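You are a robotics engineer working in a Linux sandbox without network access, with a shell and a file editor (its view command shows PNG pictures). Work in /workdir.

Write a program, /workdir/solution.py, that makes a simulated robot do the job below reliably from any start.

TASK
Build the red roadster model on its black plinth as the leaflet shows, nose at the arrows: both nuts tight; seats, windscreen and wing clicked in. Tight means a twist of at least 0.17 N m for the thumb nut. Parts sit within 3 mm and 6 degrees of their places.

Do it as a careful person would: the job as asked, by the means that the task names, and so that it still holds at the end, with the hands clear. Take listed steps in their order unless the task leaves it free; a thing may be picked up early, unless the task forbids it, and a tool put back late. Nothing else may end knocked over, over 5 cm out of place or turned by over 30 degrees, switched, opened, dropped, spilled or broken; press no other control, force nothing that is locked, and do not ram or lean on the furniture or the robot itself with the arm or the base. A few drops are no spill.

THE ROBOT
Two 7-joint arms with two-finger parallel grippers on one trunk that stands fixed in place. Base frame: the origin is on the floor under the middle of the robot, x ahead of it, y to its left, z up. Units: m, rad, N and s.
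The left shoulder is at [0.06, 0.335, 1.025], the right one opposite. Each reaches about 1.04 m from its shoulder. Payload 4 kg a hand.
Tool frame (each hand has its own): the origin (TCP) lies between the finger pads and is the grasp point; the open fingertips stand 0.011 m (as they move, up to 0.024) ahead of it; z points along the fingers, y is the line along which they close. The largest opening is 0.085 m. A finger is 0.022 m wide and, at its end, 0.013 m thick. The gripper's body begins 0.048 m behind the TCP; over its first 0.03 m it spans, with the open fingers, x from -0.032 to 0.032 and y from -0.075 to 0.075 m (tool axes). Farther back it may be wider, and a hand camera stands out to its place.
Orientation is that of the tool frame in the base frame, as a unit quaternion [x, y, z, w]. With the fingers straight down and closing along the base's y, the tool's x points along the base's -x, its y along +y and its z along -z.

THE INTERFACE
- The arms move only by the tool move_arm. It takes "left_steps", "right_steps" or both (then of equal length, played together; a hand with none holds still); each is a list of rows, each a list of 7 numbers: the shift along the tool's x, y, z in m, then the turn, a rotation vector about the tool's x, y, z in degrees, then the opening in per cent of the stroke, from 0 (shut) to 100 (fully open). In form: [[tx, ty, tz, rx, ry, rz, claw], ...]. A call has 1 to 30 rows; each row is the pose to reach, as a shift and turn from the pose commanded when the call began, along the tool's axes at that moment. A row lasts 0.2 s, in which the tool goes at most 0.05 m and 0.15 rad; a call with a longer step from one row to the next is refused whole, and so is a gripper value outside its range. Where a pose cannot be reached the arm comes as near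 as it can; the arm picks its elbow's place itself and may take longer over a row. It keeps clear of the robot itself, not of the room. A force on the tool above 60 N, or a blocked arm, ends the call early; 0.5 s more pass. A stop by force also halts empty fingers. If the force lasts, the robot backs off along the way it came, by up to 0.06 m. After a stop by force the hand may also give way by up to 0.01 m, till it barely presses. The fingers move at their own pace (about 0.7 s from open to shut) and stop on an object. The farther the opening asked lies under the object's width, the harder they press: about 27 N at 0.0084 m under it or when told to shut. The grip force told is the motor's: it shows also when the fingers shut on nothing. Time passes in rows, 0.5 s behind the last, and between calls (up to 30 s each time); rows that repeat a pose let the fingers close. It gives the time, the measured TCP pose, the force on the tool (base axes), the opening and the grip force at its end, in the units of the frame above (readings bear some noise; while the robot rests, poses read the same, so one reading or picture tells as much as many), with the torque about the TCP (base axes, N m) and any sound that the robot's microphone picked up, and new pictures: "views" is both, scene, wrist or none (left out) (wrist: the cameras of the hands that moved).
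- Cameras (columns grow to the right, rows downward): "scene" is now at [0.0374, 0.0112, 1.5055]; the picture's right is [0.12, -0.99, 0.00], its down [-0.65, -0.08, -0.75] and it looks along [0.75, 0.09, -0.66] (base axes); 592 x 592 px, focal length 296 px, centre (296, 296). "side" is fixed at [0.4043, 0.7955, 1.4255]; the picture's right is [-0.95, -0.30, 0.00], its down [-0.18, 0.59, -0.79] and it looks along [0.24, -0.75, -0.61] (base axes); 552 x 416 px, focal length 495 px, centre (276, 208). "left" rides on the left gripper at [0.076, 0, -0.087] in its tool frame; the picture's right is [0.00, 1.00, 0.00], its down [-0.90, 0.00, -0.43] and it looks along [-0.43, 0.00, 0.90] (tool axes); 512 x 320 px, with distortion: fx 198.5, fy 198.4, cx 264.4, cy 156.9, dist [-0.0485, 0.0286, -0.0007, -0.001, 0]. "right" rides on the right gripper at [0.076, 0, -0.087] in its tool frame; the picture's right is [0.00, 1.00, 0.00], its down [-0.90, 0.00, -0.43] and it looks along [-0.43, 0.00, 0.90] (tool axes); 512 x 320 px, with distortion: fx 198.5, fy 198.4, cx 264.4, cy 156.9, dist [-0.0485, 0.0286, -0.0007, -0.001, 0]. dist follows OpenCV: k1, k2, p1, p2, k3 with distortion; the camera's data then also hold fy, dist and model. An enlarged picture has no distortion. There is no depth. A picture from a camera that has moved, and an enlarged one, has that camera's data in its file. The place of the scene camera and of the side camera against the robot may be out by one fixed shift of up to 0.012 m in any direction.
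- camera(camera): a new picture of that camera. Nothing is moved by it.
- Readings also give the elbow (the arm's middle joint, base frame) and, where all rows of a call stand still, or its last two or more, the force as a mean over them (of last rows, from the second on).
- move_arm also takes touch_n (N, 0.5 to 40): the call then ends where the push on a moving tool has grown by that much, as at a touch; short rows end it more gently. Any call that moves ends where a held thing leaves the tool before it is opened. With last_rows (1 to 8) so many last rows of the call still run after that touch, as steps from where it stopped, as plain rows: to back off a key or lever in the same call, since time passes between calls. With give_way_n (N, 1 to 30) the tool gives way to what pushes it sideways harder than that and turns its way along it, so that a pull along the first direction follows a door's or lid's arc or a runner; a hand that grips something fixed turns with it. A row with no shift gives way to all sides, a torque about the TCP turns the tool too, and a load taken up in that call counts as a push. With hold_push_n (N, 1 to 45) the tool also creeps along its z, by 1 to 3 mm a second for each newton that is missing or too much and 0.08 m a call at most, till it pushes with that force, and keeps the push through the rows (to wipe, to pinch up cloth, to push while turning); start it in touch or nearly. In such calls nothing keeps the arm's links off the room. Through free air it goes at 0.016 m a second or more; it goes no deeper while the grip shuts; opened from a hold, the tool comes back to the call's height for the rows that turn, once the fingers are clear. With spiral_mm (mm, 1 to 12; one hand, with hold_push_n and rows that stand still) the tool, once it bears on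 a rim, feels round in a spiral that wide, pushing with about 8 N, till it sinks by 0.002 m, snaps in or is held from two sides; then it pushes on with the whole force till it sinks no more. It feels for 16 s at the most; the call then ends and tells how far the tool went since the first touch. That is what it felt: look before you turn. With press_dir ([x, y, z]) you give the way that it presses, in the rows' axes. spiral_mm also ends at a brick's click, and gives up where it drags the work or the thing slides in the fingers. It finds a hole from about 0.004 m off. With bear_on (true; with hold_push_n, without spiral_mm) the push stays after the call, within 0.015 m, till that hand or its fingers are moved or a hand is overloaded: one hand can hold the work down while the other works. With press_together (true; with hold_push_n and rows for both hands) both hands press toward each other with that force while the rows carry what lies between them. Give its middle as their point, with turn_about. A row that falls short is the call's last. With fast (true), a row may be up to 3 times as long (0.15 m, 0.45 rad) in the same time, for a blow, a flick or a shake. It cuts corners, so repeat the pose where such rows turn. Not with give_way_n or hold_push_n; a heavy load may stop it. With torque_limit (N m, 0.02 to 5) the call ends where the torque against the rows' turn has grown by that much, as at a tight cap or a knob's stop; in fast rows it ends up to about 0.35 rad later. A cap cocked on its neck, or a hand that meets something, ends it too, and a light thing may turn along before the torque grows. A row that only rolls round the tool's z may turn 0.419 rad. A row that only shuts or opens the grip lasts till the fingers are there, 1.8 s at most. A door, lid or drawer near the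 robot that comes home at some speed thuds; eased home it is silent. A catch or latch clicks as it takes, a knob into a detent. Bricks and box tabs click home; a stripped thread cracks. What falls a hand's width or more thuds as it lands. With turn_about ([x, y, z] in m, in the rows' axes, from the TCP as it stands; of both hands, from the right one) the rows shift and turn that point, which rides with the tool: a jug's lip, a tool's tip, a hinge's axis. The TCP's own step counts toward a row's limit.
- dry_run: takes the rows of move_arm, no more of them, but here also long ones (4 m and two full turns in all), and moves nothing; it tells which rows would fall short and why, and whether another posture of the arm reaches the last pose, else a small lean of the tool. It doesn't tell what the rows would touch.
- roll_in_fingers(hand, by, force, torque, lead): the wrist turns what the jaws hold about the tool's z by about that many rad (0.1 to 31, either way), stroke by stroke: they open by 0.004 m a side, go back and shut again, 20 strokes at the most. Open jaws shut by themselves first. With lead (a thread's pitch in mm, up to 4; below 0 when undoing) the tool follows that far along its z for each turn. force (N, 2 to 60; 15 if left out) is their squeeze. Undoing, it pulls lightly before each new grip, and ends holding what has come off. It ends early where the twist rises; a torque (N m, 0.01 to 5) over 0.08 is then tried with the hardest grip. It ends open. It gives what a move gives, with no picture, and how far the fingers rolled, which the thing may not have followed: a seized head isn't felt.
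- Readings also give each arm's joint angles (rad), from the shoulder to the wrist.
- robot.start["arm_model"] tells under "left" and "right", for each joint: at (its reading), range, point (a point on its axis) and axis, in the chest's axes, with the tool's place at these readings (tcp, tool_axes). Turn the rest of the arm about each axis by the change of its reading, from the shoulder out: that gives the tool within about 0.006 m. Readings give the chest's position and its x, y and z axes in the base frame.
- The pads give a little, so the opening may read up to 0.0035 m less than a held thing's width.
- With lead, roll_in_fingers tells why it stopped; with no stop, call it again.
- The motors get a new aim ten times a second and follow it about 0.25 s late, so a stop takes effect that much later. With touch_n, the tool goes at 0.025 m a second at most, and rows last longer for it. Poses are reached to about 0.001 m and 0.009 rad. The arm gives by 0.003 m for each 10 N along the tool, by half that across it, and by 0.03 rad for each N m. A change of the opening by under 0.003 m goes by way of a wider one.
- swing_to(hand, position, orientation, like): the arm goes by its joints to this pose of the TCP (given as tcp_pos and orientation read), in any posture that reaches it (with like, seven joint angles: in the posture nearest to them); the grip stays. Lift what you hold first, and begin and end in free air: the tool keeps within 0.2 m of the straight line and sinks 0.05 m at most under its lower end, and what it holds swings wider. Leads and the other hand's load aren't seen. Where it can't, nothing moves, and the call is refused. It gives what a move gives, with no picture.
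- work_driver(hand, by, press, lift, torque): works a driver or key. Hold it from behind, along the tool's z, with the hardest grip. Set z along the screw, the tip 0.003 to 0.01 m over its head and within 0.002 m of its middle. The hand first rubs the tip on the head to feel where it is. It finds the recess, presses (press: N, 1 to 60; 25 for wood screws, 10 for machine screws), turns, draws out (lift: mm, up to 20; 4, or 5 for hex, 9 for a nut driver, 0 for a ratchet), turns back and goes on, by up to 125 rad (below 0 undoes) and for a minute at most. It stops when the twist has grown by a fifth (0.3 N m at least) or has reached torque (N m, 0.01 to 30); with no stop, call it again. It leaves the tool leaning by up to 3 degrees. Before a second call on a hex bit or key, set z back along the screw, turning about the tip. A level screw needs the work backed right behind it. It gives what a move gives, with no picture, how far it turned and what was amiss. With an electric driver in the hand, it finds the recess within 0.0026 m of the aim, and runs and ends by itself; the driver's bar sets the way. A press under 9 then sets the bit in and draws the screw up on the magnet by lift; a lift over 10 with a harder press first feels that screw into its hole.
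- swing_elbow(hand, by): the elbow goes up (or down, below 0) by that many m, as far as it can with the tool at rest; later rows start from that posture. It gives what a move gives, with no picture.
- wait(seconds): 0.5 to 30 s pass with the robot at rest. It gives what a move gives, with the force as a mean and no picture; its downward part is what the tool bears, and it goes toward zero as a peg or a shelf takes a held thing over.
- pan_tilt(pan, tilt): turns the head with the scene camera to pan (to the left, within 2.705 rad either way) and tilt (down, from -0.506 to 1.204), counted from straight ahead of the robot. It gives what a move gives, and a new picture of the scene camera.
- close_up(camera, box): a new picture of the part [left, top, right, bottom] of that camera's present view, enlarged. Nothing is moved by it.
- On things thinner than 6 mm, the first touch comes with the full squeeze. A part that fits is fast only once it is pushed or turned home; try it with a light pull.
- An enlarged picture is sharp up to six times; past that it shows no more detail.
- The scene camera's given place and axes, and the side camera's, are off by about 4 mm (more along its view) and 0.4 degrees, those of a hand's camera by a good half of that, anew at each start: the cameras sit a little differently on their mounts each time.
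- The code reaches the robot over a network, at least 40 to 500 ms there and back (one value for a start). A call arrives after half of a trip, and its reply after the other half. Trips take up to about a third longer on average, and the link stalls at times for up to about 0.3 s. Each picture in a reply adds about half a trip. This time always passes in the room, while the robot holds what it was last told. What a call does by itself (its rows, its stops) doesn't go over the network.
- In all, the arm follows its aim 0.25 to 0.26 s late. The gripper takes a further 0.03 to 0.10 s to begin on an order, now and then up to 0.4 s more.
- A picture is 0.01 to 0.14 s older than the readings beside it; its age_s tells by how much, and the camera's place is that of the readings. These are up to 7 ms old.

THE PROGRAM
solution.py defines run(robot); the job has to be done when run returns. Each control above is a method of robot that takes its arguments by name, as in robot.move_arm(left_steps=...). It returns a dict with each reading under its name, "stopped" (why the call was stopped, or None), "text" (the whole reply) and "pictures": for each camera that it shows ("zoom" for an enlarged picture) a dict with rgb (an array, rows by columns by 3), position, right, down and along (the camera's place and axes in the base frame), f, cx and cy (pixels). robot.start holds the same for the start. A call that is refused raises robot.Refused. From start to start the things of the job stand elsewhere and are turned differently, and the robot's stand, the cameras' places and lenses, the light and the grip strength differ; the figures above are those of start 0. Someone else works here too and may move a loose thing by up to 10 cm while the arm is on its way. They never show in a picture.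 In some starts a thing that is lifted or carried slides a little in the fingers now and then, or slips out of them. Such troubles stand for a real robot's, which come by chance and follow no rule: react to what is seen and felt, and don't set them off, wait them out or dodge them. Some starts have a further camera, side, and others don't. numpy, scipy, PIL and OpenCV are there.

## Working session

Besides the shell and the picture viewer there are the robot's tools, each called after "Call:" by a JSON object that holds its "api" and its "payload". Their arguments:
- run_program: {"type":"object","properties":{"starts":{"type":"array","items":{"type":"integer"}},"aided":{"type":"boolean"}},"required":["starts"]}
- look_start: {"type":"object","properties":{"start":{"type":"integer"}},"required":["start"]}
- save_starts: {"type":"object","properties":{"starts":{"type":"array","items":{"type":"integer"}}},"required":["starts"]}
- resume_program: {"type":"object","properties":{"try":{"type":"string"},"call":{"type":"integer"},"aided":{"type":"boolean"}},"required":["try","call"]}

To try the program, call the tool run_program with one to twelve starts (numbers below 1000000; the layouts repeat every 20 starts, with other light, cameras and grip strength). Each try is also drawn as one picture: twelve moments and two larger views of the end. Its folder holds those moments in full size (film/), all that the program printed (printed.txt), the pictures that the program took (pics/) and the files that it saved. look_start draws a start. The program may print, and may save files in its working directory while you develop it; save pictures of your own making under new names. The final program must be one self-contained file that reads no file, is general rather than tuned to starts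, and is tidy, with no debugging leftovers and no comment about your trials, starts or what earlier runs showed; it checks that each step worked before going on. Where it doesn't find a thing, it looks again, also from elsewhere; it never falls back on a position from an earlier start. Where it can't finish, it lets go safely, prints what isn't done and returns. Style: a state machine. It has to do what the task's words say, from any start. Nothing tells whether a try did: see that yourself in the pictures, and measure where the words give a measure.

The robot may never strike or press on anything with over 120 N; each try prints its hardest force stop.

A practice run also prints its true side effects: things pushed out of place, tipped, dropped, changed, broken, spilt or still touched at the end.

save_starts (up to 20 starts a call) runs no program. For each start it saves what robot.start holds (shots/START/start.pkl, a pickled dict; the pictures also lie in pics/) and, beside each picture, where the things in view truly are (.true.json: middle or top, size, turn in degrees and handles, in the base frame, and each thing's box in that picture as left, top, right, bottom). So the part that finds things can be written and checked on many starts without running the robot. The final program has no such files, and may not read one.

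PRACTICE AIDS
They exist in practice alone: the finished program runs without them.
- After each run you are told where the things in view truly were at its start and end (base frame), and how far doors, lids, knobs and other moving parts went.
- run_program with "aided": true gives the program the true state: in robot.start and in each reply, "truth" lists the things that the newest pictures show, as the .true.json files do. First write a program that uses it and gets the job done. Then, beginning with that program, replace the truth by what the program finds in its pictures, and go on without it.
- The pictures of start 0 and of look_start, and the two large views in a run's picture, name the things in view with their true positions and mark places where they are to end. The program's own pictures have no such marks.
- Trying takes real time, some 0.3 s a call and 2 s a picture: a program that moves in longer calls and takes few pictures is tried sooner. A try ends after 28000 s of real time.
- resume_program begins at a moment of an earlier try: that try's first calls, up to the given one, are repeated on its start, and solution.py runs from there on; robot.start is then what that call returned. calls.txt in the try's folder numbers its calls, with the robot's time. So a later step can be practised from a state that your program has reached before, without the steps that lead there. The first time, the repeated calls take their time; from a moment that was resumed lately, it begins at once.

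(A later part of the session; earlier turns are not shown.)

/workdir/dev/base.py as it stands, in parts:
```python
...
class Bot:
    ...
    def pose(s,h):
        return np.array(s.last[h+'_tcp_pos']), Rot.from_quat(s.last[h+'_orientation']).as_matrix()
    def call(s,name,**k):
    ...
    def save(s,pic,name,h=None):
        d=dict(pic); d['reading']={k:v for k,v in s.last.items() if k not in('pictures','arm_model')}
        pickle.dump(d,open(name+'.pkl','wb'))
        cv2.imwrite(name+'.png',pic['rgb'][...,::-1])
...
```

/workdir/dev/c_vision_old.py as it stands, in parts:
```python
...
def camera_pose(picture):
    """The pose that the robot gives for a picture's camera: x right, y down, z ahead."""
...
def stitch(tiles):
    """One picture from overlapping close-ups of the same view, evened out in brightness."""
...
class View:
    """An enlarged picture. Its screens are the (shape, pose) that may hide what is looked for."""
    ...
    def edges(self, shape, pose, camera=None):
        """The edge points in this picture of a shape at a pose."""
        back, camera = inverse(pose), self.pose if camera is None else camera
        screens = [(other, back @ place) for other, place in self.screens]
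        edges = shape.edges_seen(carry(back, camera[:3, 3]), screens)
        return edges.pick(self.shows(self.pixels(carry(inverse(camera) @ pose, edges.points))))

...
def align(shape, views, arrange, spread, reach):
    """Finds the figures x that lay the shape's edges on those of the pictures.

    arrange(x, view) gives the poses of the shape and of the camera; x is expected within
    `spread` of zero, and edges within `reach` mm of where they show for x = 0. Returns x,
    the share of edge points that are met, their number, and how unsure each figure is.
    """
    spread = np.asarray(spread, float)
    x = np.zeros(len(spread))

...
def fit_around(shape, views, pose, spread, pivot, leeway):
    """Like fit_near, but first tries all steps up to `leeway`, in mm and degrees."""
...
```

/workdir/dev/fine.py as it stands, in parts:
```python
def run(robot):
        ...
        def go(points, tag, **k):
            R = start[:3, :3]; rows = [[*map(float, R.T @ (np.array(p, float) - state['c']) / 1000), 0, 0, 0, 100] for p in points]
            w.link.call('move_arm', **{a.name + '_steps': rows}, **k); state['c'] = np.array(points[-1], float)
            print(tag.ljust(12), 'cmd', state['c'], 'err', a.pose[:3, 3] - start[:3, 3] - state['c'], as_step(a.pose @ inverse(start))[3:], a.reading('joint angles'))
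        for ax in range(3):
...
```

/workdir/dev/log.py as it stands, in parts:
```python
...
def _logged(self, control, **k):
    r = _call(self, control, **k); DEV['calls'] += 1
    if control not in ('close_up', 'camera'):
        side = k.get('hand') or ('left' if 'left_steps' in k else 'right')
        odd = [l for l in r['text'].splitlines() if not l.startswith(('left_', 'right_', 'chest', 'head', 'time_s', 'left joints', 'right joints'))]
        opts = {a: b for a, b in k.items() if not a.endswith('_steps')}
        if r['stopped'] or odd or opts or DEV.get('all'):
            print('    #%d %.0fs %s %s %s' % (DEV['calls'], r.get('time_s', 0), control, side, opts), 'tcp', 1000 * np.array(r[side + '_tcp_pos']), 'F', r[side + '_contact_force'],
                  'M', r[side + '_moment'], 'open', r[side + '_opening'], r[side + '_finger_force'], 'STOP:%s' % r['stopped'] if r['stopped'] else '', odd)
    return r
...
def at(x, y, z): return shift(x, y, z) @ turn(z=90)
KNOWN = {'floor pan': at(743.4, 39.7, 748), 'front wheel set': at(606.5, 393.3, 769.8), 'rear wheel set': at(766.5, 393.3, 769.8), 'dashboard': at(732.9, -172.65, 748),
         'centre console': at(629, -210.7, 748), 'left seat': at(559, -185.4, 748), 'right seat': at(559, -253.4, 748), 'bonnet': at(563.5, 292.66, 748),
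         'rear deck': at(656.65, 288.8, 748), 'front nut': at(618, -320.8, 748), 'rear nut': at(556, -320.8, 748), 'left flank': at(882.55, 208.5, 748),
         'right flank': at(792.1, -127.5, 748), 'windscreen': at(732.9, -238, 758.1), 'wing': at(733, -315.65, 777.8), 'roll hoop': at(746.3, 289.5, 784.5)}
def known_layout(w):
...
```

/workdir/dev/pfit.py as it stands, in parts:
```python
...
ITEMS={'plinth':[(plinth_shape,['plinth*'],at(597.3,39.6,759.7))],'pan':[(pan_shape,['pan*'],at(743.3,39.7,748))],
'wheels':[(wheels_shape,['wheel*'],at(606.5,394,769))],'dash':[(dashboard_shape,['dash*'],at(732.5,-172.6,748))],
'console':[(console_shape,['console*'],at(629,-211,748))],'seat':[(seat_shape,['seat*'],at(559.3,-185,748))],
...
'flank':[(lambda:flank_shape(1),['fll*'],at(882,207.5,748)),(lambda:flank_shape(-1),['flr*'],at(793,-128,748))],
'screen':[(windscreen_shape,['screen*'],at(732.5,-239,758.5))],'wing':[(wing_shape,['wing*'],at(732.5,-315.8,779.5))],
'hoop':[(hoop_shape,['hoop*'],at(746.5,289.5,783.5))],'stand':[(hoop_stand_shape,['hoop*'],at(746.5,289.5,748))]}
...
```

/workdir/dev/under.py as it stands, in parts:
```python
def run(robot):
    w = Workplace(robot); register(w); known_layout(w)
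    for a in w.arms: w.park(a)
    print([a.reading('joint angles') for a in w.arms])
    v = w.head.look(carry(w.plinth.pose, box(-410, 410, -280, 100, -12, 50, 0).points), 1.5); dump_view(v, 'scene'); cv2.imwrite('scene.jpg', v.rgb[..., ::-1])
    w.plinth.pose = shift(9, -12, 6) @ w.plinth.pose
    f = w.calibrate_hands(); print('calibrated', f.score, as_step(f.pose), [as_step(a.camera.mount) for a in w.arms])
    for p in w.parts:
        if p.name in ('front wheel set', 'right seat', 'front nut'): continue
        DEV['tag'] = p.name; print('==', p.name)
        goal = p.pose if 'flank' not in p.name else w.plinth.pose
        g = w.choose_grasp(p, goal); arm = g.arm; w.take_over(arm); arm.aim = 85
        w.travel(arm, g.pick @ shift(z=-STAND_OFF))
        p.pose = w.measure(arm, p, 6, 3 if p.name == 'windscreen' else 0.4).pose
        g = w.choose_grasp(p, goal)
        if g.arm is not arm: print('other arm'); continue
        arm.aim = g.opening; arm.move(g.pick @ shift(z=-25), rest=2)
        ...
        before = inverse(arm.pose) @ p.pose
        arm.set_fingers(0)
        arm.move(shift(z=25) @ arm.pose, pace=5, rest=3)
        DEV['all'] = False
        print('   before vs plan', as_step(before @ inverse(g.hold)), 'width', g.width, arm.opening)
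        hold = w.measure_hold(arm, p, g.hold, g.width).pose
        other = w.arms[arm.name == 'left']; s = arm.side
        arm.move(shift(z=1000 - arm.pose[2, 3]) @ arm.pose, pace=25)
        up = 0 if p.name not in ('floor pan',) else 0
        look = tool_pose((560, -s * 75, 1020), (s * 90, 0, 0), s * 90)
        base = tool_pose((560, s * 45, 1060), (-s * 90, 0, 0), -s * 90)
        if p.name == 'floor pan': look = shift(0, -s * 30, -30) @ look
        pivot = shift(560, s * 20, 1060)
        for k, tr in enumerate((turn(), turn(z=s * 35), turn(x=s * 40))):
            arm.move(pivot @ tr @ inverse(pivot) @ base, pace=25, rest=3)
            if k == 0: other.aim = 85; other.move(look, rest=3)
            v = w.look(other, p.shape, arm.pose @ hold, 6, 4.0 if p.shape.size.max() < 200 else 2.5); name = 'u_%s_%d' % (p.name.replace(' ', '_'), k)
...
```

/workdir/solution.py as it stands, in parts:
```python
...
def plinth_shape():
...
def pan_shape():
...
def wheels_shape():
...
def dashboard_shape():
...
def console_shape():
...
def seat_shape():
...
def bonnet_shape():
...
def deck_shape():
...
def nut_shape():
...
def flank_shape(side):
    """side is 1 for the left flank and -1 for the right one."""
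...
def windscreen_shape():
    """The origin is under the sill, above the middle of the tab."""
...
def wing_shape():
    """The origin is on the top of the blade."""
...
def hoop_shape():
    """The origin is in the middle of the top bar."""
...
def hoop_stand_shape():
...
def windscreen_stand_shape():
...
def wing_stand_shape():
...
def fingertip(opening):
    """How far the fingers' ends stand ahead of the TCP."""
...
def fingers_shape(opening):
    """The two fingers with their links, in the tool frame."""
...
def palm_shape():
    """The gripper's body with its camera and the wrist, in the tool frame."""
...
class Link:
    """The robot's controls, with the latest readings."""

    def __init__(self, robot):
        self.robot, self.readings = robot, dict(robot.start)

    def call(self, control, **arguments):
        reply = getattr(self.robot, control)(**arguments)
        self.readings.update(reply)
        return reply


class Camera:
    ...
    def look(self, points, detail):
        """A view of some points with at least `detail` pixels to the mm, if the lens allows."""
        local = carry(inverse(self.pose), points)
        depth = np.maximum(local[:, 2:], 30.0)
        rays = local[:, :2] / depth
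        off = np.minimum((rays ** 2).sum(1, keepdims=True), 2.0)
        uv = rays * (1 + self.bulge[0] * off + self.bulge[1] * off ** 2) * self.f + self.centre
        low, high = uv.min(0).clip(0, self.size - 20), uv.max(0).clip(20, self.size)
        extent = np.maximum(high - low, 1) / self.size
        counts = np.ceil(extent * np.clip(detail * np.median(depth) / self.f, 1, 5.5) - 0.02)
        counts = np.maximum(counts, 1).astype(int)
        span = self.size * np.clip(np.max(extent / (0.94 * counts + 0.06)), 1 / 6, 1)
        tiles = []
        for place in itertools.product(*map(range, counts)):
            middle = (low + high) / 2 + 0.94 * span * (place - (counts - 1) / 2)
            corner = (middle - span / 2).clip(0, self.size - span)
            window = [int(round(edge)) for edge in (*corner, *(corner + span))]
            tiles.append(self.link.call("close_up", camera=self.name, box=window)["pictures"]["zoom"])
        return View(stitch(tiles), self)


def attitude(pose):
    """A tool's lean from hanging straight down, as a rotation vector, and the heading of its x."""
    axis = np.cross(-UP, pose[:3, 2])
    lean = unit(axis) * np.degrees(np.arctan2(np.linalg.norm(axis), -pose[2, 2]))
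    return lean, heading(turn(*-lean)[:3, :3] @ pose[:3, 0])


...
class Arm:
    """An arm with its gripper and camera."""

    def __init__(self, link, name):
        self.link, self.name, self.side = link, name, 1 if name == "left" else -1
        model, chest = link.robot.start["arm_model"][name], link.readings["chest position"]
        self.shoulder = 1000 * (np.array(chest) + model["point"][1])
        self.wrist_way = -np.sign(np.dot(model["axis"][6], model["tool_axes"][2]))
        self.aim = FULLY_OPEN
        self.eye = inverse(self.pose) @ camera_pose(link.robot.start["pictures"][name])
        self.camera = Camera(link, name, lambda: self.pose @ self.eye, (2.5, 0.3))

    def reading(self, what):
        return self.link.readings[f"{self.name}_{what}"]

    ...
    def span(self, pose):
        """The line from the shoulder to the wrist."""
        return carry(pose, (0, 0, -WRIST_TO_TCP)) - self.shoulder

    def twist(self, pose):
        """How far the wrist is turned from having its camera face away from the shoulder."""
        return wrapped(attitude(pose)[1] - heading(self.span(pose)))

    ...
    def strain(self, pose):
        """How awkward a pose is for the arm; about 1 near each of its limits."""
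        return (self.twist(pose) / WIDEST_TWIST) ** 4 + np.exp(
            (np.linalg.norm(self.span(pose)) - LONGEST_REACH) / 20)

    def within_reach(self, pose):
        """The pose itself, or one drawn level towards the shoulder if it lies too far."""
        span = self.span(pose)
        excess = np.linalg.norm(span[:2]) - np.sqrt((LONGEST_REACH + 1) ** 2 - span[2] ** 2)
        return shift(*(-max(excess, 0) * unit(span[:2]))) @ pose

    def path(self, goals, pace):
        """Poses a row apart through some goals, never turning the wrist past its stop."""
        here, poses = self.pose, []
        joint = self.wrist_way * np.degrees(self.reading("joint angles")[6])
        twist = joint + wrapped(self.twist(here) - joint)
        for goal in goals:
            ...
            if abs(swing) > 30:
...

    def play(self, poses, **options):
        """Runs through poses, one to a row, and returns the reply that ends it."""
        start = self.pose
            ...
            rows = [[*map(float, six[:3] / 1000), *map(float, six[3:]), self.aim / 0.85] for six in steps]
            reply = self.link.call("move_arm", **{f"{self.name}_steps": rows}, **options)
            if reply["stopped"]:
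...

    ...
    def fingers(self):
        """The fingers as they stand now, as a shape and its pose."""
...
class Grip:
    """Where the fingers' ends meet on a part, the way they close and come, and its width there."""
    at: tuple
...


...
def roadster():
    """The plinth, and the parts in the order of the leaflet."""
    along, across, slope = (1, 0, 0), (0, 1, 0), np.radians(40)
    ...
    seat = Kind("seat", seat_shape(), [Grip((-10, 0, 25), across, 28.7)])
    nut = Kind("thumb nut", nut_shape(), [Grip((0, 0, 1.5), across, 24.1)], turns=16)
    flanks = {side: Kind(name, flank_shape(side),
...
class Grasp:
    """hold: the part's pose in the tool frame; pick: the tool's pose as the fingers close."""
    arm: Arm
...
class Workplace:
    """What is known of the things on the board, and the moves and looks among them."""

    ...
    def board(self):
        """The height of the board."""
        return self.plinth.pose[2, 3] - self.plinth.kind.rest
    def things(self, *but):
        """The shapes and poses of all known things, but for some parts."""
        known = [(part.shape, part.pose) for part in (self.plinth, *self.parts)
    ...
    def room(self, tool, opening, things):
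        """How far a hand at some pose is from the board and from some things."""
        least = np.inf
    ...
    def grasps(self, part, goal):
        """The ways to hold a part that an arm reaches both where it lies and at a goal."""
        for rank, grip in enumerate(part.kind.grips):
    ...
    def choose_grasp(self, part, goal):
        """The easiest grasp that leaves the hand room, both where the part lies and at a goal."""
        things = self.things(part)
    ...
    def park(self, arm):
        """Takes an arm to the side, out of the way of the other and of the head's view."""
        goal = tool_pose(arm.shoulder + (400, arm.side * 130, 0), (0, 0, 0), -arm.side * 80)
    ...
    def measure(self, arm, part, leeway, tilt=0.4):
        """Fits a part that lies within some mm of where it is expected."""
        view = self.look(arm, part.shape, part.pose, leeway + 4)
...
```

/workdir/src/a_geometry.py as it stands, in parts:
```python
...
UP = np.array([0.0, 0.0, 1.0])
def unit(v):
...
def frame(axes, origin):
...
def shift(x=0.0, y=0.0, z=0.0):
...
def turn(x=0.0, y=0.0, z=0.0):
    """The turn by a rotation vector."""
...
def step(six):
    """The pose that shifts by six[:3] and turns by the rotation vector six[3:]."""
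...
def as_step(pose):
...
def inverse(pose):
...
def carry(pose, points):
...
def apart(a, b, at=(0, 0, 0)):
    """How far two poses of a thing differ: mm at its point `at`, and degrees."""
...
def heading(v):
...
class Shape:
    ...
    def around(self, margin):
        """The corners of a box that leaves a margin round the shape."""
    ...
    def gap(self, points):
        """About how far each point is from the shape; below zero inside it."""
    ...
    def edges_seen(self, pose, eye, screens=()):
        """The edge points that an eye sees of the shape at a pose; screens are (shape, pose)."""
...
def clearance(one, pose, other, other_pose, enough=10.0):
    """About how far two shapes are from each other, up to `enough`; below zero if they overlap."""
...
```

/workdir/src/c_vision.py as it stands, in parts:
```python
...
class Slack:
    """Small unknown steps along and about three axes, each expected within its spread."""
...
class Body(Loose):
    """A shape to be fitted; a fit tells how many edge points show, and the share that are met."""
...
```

```bash
cd /workdir && sed -i 's/edges = shape.edges_seen(carry(back, camera\[:3, 3\]), screens)/edges = shape.edges_seen(pose, camera[:3, 3], self.screens)/' dev/c_vision_old.py && cat > src/d_robot.py <<'E'


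# ---------------------------------------------------------------------------------------------
# The robot
# ---------------------------------------------------------------------------------------------

FULLY_OPEN = 85.0
WRIST_TO_TCP, UPPER_ARM, FOREARM = 309.5, 421.0, 314.0
LONGEST_REACH, WIDEST_TWIST, SHARPEST_BEND = 727.0, 140.0, 108.0
HANGING = turn(x=180)


class Link:
    """The robot's controls, with the latest readings."""

    def __init__(self, robot):
        self.robot, self.readings = robot, dict(robot.start)

    def call(self, control, **arguments):
        reply = getattr(self.robot, control)(**arguments)
        self.readings.update(reply)
        return reply


class Camera:
    """A camera that rides on something; `mount` is how far its given pose is off."""

    def __init__(self, link, name, carrier, doubt):
        picture = link.readings["pictures"][name]
        self.link, self.name, self.carrier = link, name, carrier
        self.eye, self.mount = inverse(carrier.pose) @ camera_pose(picture), Slack(*np.repeat(doubt, 3))
        self.f, self.centre = picture["f"], np.array([picture["cx"], picture["cy"]])
        self.bulge = picture.get("dist", (0, 0))[:2]
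        self.size = np.array(picture["rgb"].shape[1::-1])

    @property
    def pose(self):
        return self.carrier.pose @ self.eye @ step(self.mount.x)

    def look(self, points, detail):
        """A view of some points with at least `detail` pixels to the mm, if the lens allows."""
        local = carry(inverse(self.pose), points)
        depth = np.maximum(local[:, 2:], 30.0)
        rays = local[:, :2] / depth
        off = np.minimum((rays ** 2).sum(1, keepdims=True), 2.0)
        uv = rays * (1 + self.bulge[0] * off + self.bulge[1] * off ** 2) * self.f + self.centre
        low, high = uv.min(0).clip(0, self.size - 20), uv.max(0).clip(20, self.size)
        extent = np.maximum(high - low, 1) / self.size
        counts = np.ceil(extent * np.clip(detail * np.median(depth) / self.f, 1, 5.5) - 0.02)
        counts = np.maximum(counts, 1).astype(int)
        span = self.size * np.clip(np.max(extent / (0.94 * counts + 0.06)), 1 / 6, 1)
        tiles = []
        for place in itertools.product(*map(range, counts)):
            middle = (low + high) / 2 + 0.94 * span * (place - (counts - 1) / 2)
            corner = (middle - span / 2).clip(0, self.size - span)
            window = [int(round(edge)) for edge in (*corner, *(corner + span))]
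            reply = self.link.call("close_up", camera=self.name, box=window)
            tiles.append(reply["pictures"]["zoom"])
        return View(stitch(tiles), self.mount)


class Head:
    """The head with the scene camera."""

    def __init__(self, link):
        self.link, self.pose = link, camera_pose(link.readings["pictures"]["scene"])
        self.camera = Camera(link, "scene", self, (6.0, 0.4))

    def turn_to(self, pan, tilt):
        reply = self.link.call("pan_tilt", pan=float(np.radians(pan)), tilt=float(np.radians(tilt)))
        self.pose = camera_pose(reply["pictures"]["scene"])


def bend(a, b):
    """The shortest turn from one direction to another, as a rotation vector."""
    axis = np.cross(a, b)
    return unit(axis) * np.degrees(np.arctan2(np.linalg.norm(axis), np.dot(a, b)))


def attitude(pose):
    """A tool's lean from hanging straight down, as a rotation vector, and the heading of its x."""
    lean = bend(-UP, pose[:3, 2])
    return lean, heading(turn(*-lean)[:3, :3] @ pose[:3, 0])


def tool_pose(position, lean, yaw):
    return shift(*position) @ turn(*lean) @ turn(z=yaw) @ HANGING


def wrapped(angle):
    return (angle + 180) % 360 - 180


class Arm:
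    """An arm with its gripper and camera.

    Rows count from the pose last commanded, which the tool meets only to within the steps of
    its motors. So that pose is kept in `order`, and drawn towards the readings as they come.
    """

    def __init__(self, link, name):
        self.link, self.name, self.side = link, name, 1 if name == "left" else -1
        model, chest = link.readings["arm_model"][name], link.readings["chest position"]
        self.shoulder = 1000 * (np.array(chest) + model["point"][1])
        self.wrist_way = -np.sign(np.dot(model["axis"][6], model["tool_axes"][2]))
        self.camera = Camera(link, name, self, (2.5, 0.3))
        self.order, self.trust, self.aim = self.pose, 1.0, FULLY_OPEN

    def reading(self, what):
        return self.link.readings[f"{self.name}_{what}"]

    @property
    def pose(self):
        return frame(Rotation.from_quat(self.reading("orientation")).as_matrix(),
                     1000 * np.array(self.reading("tcp_pos")))

    @property
    def opening(self):
        return 1000 * self.reading("opening")

    @property
    def force(self):
        return np.array(self.reading("contact_force"))

    def hand(self):
        """The hand as it stands now, as shapes with their poses."""
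        return [(fingers_shape(round(self.opening)), self.pose), (palm_shape(), self.pose)]

    def span(self, pose):
        """The line from the shoulder to the wrist."""
        return carry(pose, (0, 0, -WRIST_TO_TCP)) - self.shoulder

    def twist(self, pose):
        """How far the wrist is turned from having its camera face away from the shoulder."""
        return wrapped(attitude(pose)[1] - heading(self.span(pose)))

    def reaches(self, pose):
        span = self.span(pose)
        length = np.linalg.norm(span)
        if not 300 < length < LONGEST_REACH or abs(self.twist(pose)) > WIDEST_TWIST:
            return False
        along = (length ** 2 + FOREARM ** 2 - UPPER_ARM ** 2) / (2 * length)
        upward = unit(UP - span * span[2] / length ** 2)
        forearm = unit(span / length * along - upward * np.sqrt(FOREARM ** 2 - along ** 2))
        return forearm @ pose[:3, 2] > np.cos(np.radians(SHARPEST_BEND))

    def strain(self, pose):
        """How awkward a pose is for the arm; about 1 near each of its limits."""
        return (self.twist(pose) / WIDEST_TWIST) ** 4 + np.exp(
            (np.linalg.norm(self.span(pose)) - LONGEST_REACH) / 20)

    def within_reach(self, pose):
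        """The pose itself, or one drawn level towards the shoulder if it lies too far."""
        span = self.span(pose)
        excess = np.linalg.norm(span[:2]) - np.sqrt((LONGEST_REACH + 3) ** 2 - span[2] ** 2)
        return shift(*(-max(excess, 0) * unit(span[:2]))) @ pose

    def vantage(self, point, bearing, tilt, distance, yaw, aside=0.0):
        """The pose in which the camera sees a point from some bearing and tilt off the vertical.

        `aside` sets the point off the middle of the picture, so that the hand need lean less.
        """
        sight = -(turn(z=bearing) @ turn(y=tilt))[:3, 2]
        hanging = turn(z=yaw) @ HANGING
        lean = bend(hanging[:3, :3] @ (-0.25, aside, 1), sight)
        return tool_pose(point - distance * sight, lean, yaw) @ shift(*-self.camera.eye[:3, 3])

    def path(self, goals, pace):
        """Poses a row apart through some goals, never turning the wrist past its stop."""
        here, poses = self.order, []
        joint = self.wrist_way * np.degrees(self.reading("joint angles")[6])
        twist = joint + wrapped(self.twist(here) - joint)
        for goal in goals:
            (lean, yaw), (to_lean, to_yaw) = attitude(here), attitude(goal)
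            swing = wrapped(to_yaw - yaw)
            sweep = wrapped(heading(self.span(goal)) - heading(self.span(here)))
            if abs(swing) > 30:
                unwound = self.twist(goal) - twist + sweep
                swing = unwound + wrapped(swing - unwound)
            way = goal[:3, 3] - here[:3, 3]
            angle = np.linalg.norm(to_lean - lean) + abs(swing)
            rows = max(np.linalg.norm(way) / pace, angle / min(pace, 8))
            paces = np.ones(int(np.ceil(rows)) + 1 if rows > 1 else 1)
            paces[[0, -1]] = 0.5
            poses += [tool_pose(here[:3, 3] + share * way, lean + share * (to_lean - lean),
                                yaw + share * swing) for share in np.cumsum(paces) / paces.sum()]
            here, twist = goal, twist + swing - sweep
        return [self.within_reach(pose) for pose in poses]

    def play(self, poses, **options):
        """Runs through poses, one to a row, and returns the reply that ends it."""
        for first in range(0, len(poses), 30):
            chunk, start = poses[first:first + 30], self.order
            steps = [as_step(inverse(start) @ pose) for pose in chunk]
            rows = [[*map(float, six[:3] / 1000), *map(float, six[3:]), 100 * self.aim / FULLY_OPEN]
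                    for six in steps]
            reply = self.link.call("move_arm", **{f"{self.name}_steps": rows}, **options)
            self.order = chunk[-1]
            if reply["stopped"] or "hold_push_n" in options:
                self.recount()
                return reply
        self.follow(sum(apart(start, self.order)))
        return reply

    def follow(self, moved):
        """Draws the order towards the reading, the more so the less it can be trusted."""
        miss = as_step(inverse(self.order) @ self.pose)
        if np.linalg.norm(self.force) > 2.5:
            return
        if np.linalg.norm(miss) > 3:
            self.recount()
        elif moved > 2:
            self.trust = 1 + 1 / (1 / self.trust + (moved / 300) ** 2 + 0.02)
            self.order = self.order @ step(miss / self.trust)

    def recount(self):
        """Takes the order anew from the readings, where the robot has changed it by itself."""
        force, along = self.force, self.pose[:3, 2]
        given = 0.15 * (force + (force @ along) * along) * (np.linalg.norm(force) > 2)
        self.order, self.trust = shift(*-given) @ self.pose, 1.0

    def move(self, *goals, pace=40.0, rest=1, **options):
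        poses = self.path(goals, pace)
        return self.play(poses + poses[-1:] * rest, **options)

    def set_fingers(self, opening):
        self.aim = float(np.clip(opening, 0, FULLY_OPEN))
        return self.play([self.order])
E
cat > src/e_kit.py <<'E'


@dataclass
class Grip:
    """Where the fingers' ends meet on a part, the way they close and come, and its width there."""
    at: tuple
    closing: tuple
    width: float
    approach: tuple = (0, 0, -1)
    cants: tuple = (0,)


@dataclass(eq=False)
class Kind:
    """rest: its pose over the spot where it is laid out; turns: how many headings look alike."""
    name: str
    shape: Shape
    grips: list = field(default_factory=list)
    rest: np.ndarray = field(default_factory=shift)
    turns: int = 1
    stand: Shape = None


@dataclass(eq=False)
class Part:
    """seat: its pose on its host; entry: the steps from there by which it comes down.

    A part rides with its base, which is the arm that holds it, or its host once it is fitted.
    """
    name: str
    kind: Kind
    host: "Part" = None
    seat: np.ndarray = None
    depth: float = 0.0
    fastening: str = None
    berth: tuple = ()
    base: object = None
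    offset: np.ndarray = None

    @property
    def shape(self):
        return self.kind.shape

    @property
    def pose(self):
        return self.offset if self.base is None else self.base.pose @ self.offset

    @property
    def fitted(self):
        return self.host is None or self.base is self.host

    @property
    def target(self):
        return self.host.pose @ self.seat

    def put(self, pose, base=None):
        self.base, self.offset = base, pose if base is None else inverse(base.pose) @ pose


def roadster():
    """The plinth, and the parts in the order of the leaflet."""
    along, across = (1, 0, 0), (0, 1, 0)
    plinth = Part("plinth", Kind("plinth", plinth_shape(), rest=shift(z=11.6)))
    pan = Part("floor pan", Kind("floor pan", pan_shape(), [Grip((49, 0, 7), across, 44)]),
               plinth, shift(0.35, 0, 6.1), 65)
    wheels = Kind("wheel set", wheels_shape(), [Grip((0, 54.4, 5), across, 15)], shift(z=21.9), 2)
    dashboard = Part("dashboard", Kind("dashboard", dashboard_shape(), [Grip((0, -3, 28), along, 14)]),
                     pan, shift(26.6, 0, 4), 8.4)
    console = Kind("centre console", console_shape(), [Grip((-3, 0, 8), across, 12)])
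    seat = Kind("seat", seat_shape(), [Grip((-10, 0, 25), across, 28.8)])
    bonnet = Kind("bonnet", bonnet_shape(), [Grip((-10, 0, 4), across, 56)])
    deck = Part("rear deck", Kind("rear deck", deck_shape(), [Grip((8, 0, 5), across, 56)]),
                pan, shift(-94, 0, 24.95), 40.2)
    nut = Kind("thumb nut", nut_shape(), [Grip((0, 0, 2), across, 24.5)], turns=12)
    flanks = [Part(name, Kind(name, flank_shape(side),
                              [Grip((x, side * 51.5, 17), across, 11.8, cants=(0, 4, 7, 9, 11, 13, 15, 18))
                               for x in (-4, 0, -8)]),
                   pan, shift(0.85, side * 1.0, 4), 9.3, berth=(1.2, side * 2.5, 48))
              for side, name in ((1, "left flank"), (-1, "right flank"))]
    windscreen = Kind("windscreen", windscreen_shape(),
                      [Grip((2.5 - 0.75 * z, 0, z), (0.8, 0, 0.6), 2, (0.6, 0, -0.8)) for z in (13, 16, 19)],
                      shift(z=10.2) @ turn(y=-2.5), stand=windscreen_stand_shape())
    wing = Kind("wing", wing_shape(), [Grip((0, 0, z), along, 21.7) for z in (-11, -8)],
                shift(z=29.9), 2, wing_stand_shape())
    hoop = Kind("roll hoop", hoop_shape(), [Grip((0, y, z), along, 4.8) for y, z in ((23.5, -14), (17, -5.5))],
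                shift(z=36.4), 2, hoop_stand_shape())
    return plinth, [
        pan,
        Part("front wheel set", wheels, pan, shift(91.4, 0, 15.95), 12),
        Part("rear wheel set", wheels, pan, shift(-88.1, 0, 15.95), 12),
        dashboard,
        Part("centre console", console, pan, shift(-7.65, 0, 4), 7),
        Part("left seat", seat, pan, shift(-20, 24, 4), 6, "click"),
        Part("right seat", seat, pan, shift(-20, -24, 4), 6, "click"),
        Part("bonnet", bonnet, pan, shift(92.5, 0, 24.95), 40.2),
        deck,
        Part("front nut", nut, plinth, shift(66.9, 0, 60.8), 10.4, "screw"),
        Part("rear nut", nut, plinth, shift(-66.9, 0, 60.8), 10.4, "screw"),
        *flanks,
        Part("windscreen", windscreen, dashboard, shift(0, 0, 42.9), 10, "click"),
        Part("wing", wing, deck, shift(-33.3, 0, 44), 12, "click"),
        Part("roll hoop", hoop, deck, shift(46.5, 0, 48), 12),
    ]
E
cat > src/f_work.py <<'E'


# ---------------------------------------------------------------------------------------------
# The workplace
# ---------------------------------------------------------------------------------------------

STAND_OFF = 55.0


@dataclass
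class Grasp:
    """hold: the part's pose in the tool frame; pick: the tool's pose as the fingers close."""
    arm: Arm
    lying: np.ndarray
    hold: np.ndarray
    pick: np.ndarray
    width: float
    opening: float
    cost: float


class Workplace:
    """What is known of the things on the board, and the moves and looks among them."""

    def __init__(self, robot):
        self.link = Link(robot)
        self.arms, self.head = [Arm(self.link, name) for name in ("left", "right")], Head(self.link)
        self.plinth, self.parts = roadster()
        self.stands = {}

    @property
    def board(self):
        """The height of the board."""
        return (self.plinth.pose @ inverse(self.plinth.kind.rest))[2, 3]

    def other(self, arm):
        return self.arms[arm is self.arms[0]]

    def things(self, *but):
        """The shapes and poses of all known things, but for some parts."""
        known = [(part.shape, part.pose) for part in (self.plinth, *self.parts)
                 if part.offset is not None and part not in but]
        return known + [(kind.stand, pose) for kind, pose in self.stands.items()]

    def room(self, tool, opening, things):
        """How far a hand at some pose is from the board and from some things."""
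        least = np.inf
        for shape, margin in ((fingers_shape(round(opening)), 0), (palm_shape(), 4)):
            gaps = [clearance(shape, tool, *thing) for thing in things]
            gaps.append(carry(tool, shape.hull)[:, 2].min() - self.board)
            least = min(least, min(gaps) - margin)
        return least

    def way_free(self, tool, opening, things):
        """Whether a hand can come to a pose along its fingers."""
        return all(self.room(tool @ shift(z=-back), opening, things) > 0.3 + back / 15
                   for back in (0, 4, 8, 14, 22, 32))

    def grasps(self, part, goal):
        """The ways to hold a part that an arm reaches both where it lies and at a goal."""
        kind = part.kind
        rolls = (0,) if part.fastening == "screw" else (0, 5, -5, 10, -10, 15, -15, 20, -20, 26, -26)
        for (rank, grip), flip, roll in itertools.product(enumerate(kind.grips), (0, 180), rolls):
            closing, approach = np.array(grip.closing, float), np.array(grip.approach, float)
            square = frame(np.c_[np.cross(closing, approach), closing, approach], grip.at)
            back = fingertip(grip.width) + 11 * np.tan(np.radians(abs(roll)))
            tool, pivot = square @ turn(z=flip) @ turn(y=roll) @ shift(z=-back), square @ shift(z=-12)
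            for arm, end in itertools.product(self.arms, range(kind.turns)):
                place = goal @ turn(z=360 * end / kind.turns) @ tool
                if not arm.reaches(place):
                    continue
                for start, cant in itertools.product(range(kind.turns), {*grip.cants, *(-c for c in grip.cants)}):
                    lying = part.pose @ turn(z=360 * (start - end) / kind.turns)
                    hold = inverse(tool) @ turn(z=-360 * end / kind.turns)
                    pick = lying @ inverse(hold) @ inverse(tool) @ pivot @ turn(x=cant) @ inverse(pivot) @ tool
                    if arm.reaches(pick):
                        cost = (0.2 * rank + abs(roll) / 25 + abs(cant) / 5
                                + arm.strain(pick) + 2 * arm.strain(place)
                                + abs(pick[1, 3] - arm.shoulder[1]) / 1000)
                        opening = min(grip.width + 10 + 0.45 * abs(cant), FULLY_OPEN)
                        yield Grasp(arm, lying, hold, pick, grip.width, opening, cost)

    def choose_grasp(self, part, goal):
        """The easiest grasp that leaves the hand room, both where the part lies and at a goal."""
        things = self.things(part)
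        for grasp in sorted(self.grasps(part, goal), key=lambda grasp: grasp.cost):
            if (self.way_free(goal @ inverse(grasp.hold), grasp.width + 6, things)
                    and self.way_free(grasp.pick, grasp.opening, things)):
                return grasp
        return None

    def travel(self, arm, goal):
        """Goes up, across above everything, and down to a goal."""
        load = [part for part in self.parts if part.base is arm]
        points = np.vstack([fingers_shape(round(arm.opening)).hull, palm_shape().hull,
                            *(carry(part.offset, part.shape.hull) for part in load)])
        ceiling = max(carry(pose, shape.hull)[:, 2].max() for shape, pose in self.things(*load)) + 12
        level = ceiling - min((points @ pose[2, :3]).min() for pose in arm.path([goal], 40))
        above = [shift(z=max(level - pose[2, 3], 0)) @ pose for pose in (arm.order, goal)]
        return arm.move(*above, goal, pace=25 if load else 40, rest=2)

    def park(self, arm):
        """Takes an arm to the side, out of the way of the other and of the head's view."""
        goal = tool_pose(arm.shoulder + (400, arm.side * 130, 0), (0, 0, 0), -arm.side * 80)
        if apart(arm.pose, goal)[0] > 20:
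            arm.move(shift(z=max(950 - arm.pose[2, 3], 0)) @ arm.order, goal)

    def look(self, camera, part, margin, detail=2.6, pose=None):
        """A view of where a part is expected."""
        pose = part.pose if pose is None else pose
        view = camera.look(carry(pose, part.shape.around(margin)), detail)
        view.screens = self.things()
        for arm in self.arms:
            view.screens += arm.hand()[:1 if arm.camera is camera else 2]
        return view

    def calibrate_hands(self):
        """Looks at the plinth from several sides with each hand, to learn how its camera sits."""
        plinth, views = self.plinth, []
        for arm in self.arms:
            self.park(self.other(arm))
            ends = sorted(carry(plinth.pose, [(90, 0, 0), (-70, 0, 0)][::arm.side] if False else [(80, 0, 0), (-80, 0, 0)]),
                          key=lambda end: np.linalg.norm(end - arm.shoulder))
            for end, twist, tilt in ((0, -100, 32), (1, -30, -15), (0, 40, 8), (1, 110, 32)):
                yaw = heading(ends[end] - arm.shoulder) + arm.side * twist
                poses = (arm.vantage(ends[end], yaw, less, 255, yaw) for less in range(tilt, -60, -4))
                pose = next(filter(arm.reaches, poses), None)
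                if pose is None:
                    continue
                self.travel(arm, pose)
                views.append(self.look(arm.camera, plinth, 12 if views else 30, 1.7))
                if len(views) == 1:
                    body = fit_around(plinth.shape, views, plinth.pose, (5, 5, 5, 0, 0, 2), plinth.pose,
                                      (26, 26, 16, 0, 0, 2))
                else:
                    slack = Slack(10, 10, 10, 0, 0, 2)
                    body = Body(plinth.shape, plinth.pose, (slack, plinth.pose))
                    for reach in (7, 2):
                        align([body], views, [slack, *(arm.camera.mount for arm in self.arms)], reach)
                plinth.put(body.pose)
        return body

    def second_vantage(self, arm, part, eye, things):
        """The best pose from which an arm's camera adds a second view of a part to that of an eye."""
        point, other, choices = carry(part.pose, part.shape.centre), self.other(arm), []
        screens = self.things() + other.hand()
        for swing, tilt in itertools.product(range(-75, 76, 15), (62, 48)):
            bearing = arm.side * 90 + swing
            poses = [arm.vantage(point, bearing, tilt, 310, bearing + way * 90 + skew, way * 0.65)
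                     for way in (1, -1) for skew in (0, -way * 30)]
            poses = [pose for pose in poses if arm.reaches(pose)]
            if poses:
                pose = min(poses, key=arm.strain)
                place = (pose @ arm.camera.eye)[:3, 3]
                seen = part.shape.edges_seen(part.pose, place, screens).weight.sum()
                spread = np.linalg.norm(np.cross(unit(place - point), unit(eye - point)))
                choices.append((np.log(spread ** 2 * seen + 1) - 0.5 * arm.strain(pose)
                                - 0.2 * (swing / 75) ** 2, pose))
        for _, pose in sorted(choices, key=lambda choice: -choice[0]):
            hand = np.vstack([carry(pose, fingers_shape(85).hull), carry(pose, palm_shape().skin)])
            if (hand[:, 2].min() > self.board + 75 and self.room(pose, FULLY_OPEN, things) > 5
                    and min(shape.gap(carry(inverse(at), hand)).min() for shape, at in other.hand()) > 70):
                return pose
        return None

    def measure_lying(self, part, views, leeway):
        """Fits a part that lies within some mm of where it is expected."""
        pivot = shift(*carry(part.pose, part.shape.centre))
        swing = 0 if part.kind.turns > 2 else min(np.degrees(2 * leeway / part.shape.size.max()), 20)
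        tilt = 1.5 if part.kind.stand else 0.4
        return fit_around(part.shape, views, part.pose, (3, 3, 0.4, tilt, tilt, swing), pivot,
                          (leeway, leeway, 0, 0, 0, swing))

    def measure_car(self, part, views, body):
        """Fits the car and, against it, a part that is on its way there."""
        bodies, slacks = {}, []
        for each in (self.plinth, *self.parts):
            if each is self.plinth:
                slack, start, joints = Slack(1, 1, 0.3, 0.03, 0.03, 0.3), each.pose, []
            elif each.fitted and each is not part:
                slack = Slack(0.3, 0.3, 0.3, 0.15, 0.15, 0.3)
                start, joints = bodies[each.host].start @ each.seat, bodies[each.host].joints
            else:
                continue
            bodies[each] = Body(each.shape, start, (slack, start), *joints)
            slacks.append(slack)
        for view in views:
            slacks.append(Slack(0.35, 0.35, 0.35, 0, 0, 0))
            view.joints.append((slacks[-1], shift()))
        align([body, *bodies.values()], views, [*slacks, *(slack for slack, _ in body.joints)], 2.0)
        for each, fit in bodies.items():
            each.put(fit.pose, each.host)
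        return bodies
E
python3 - <<'E'
p='/workdir/src/f_work.py'; t=open(p).read()
t=t.replace("[(90, 0, 0), (-70, 0, 0)][::arm.side] if False else ","")
open(p,'w').write(t)
E
```

```text
(no output)
```

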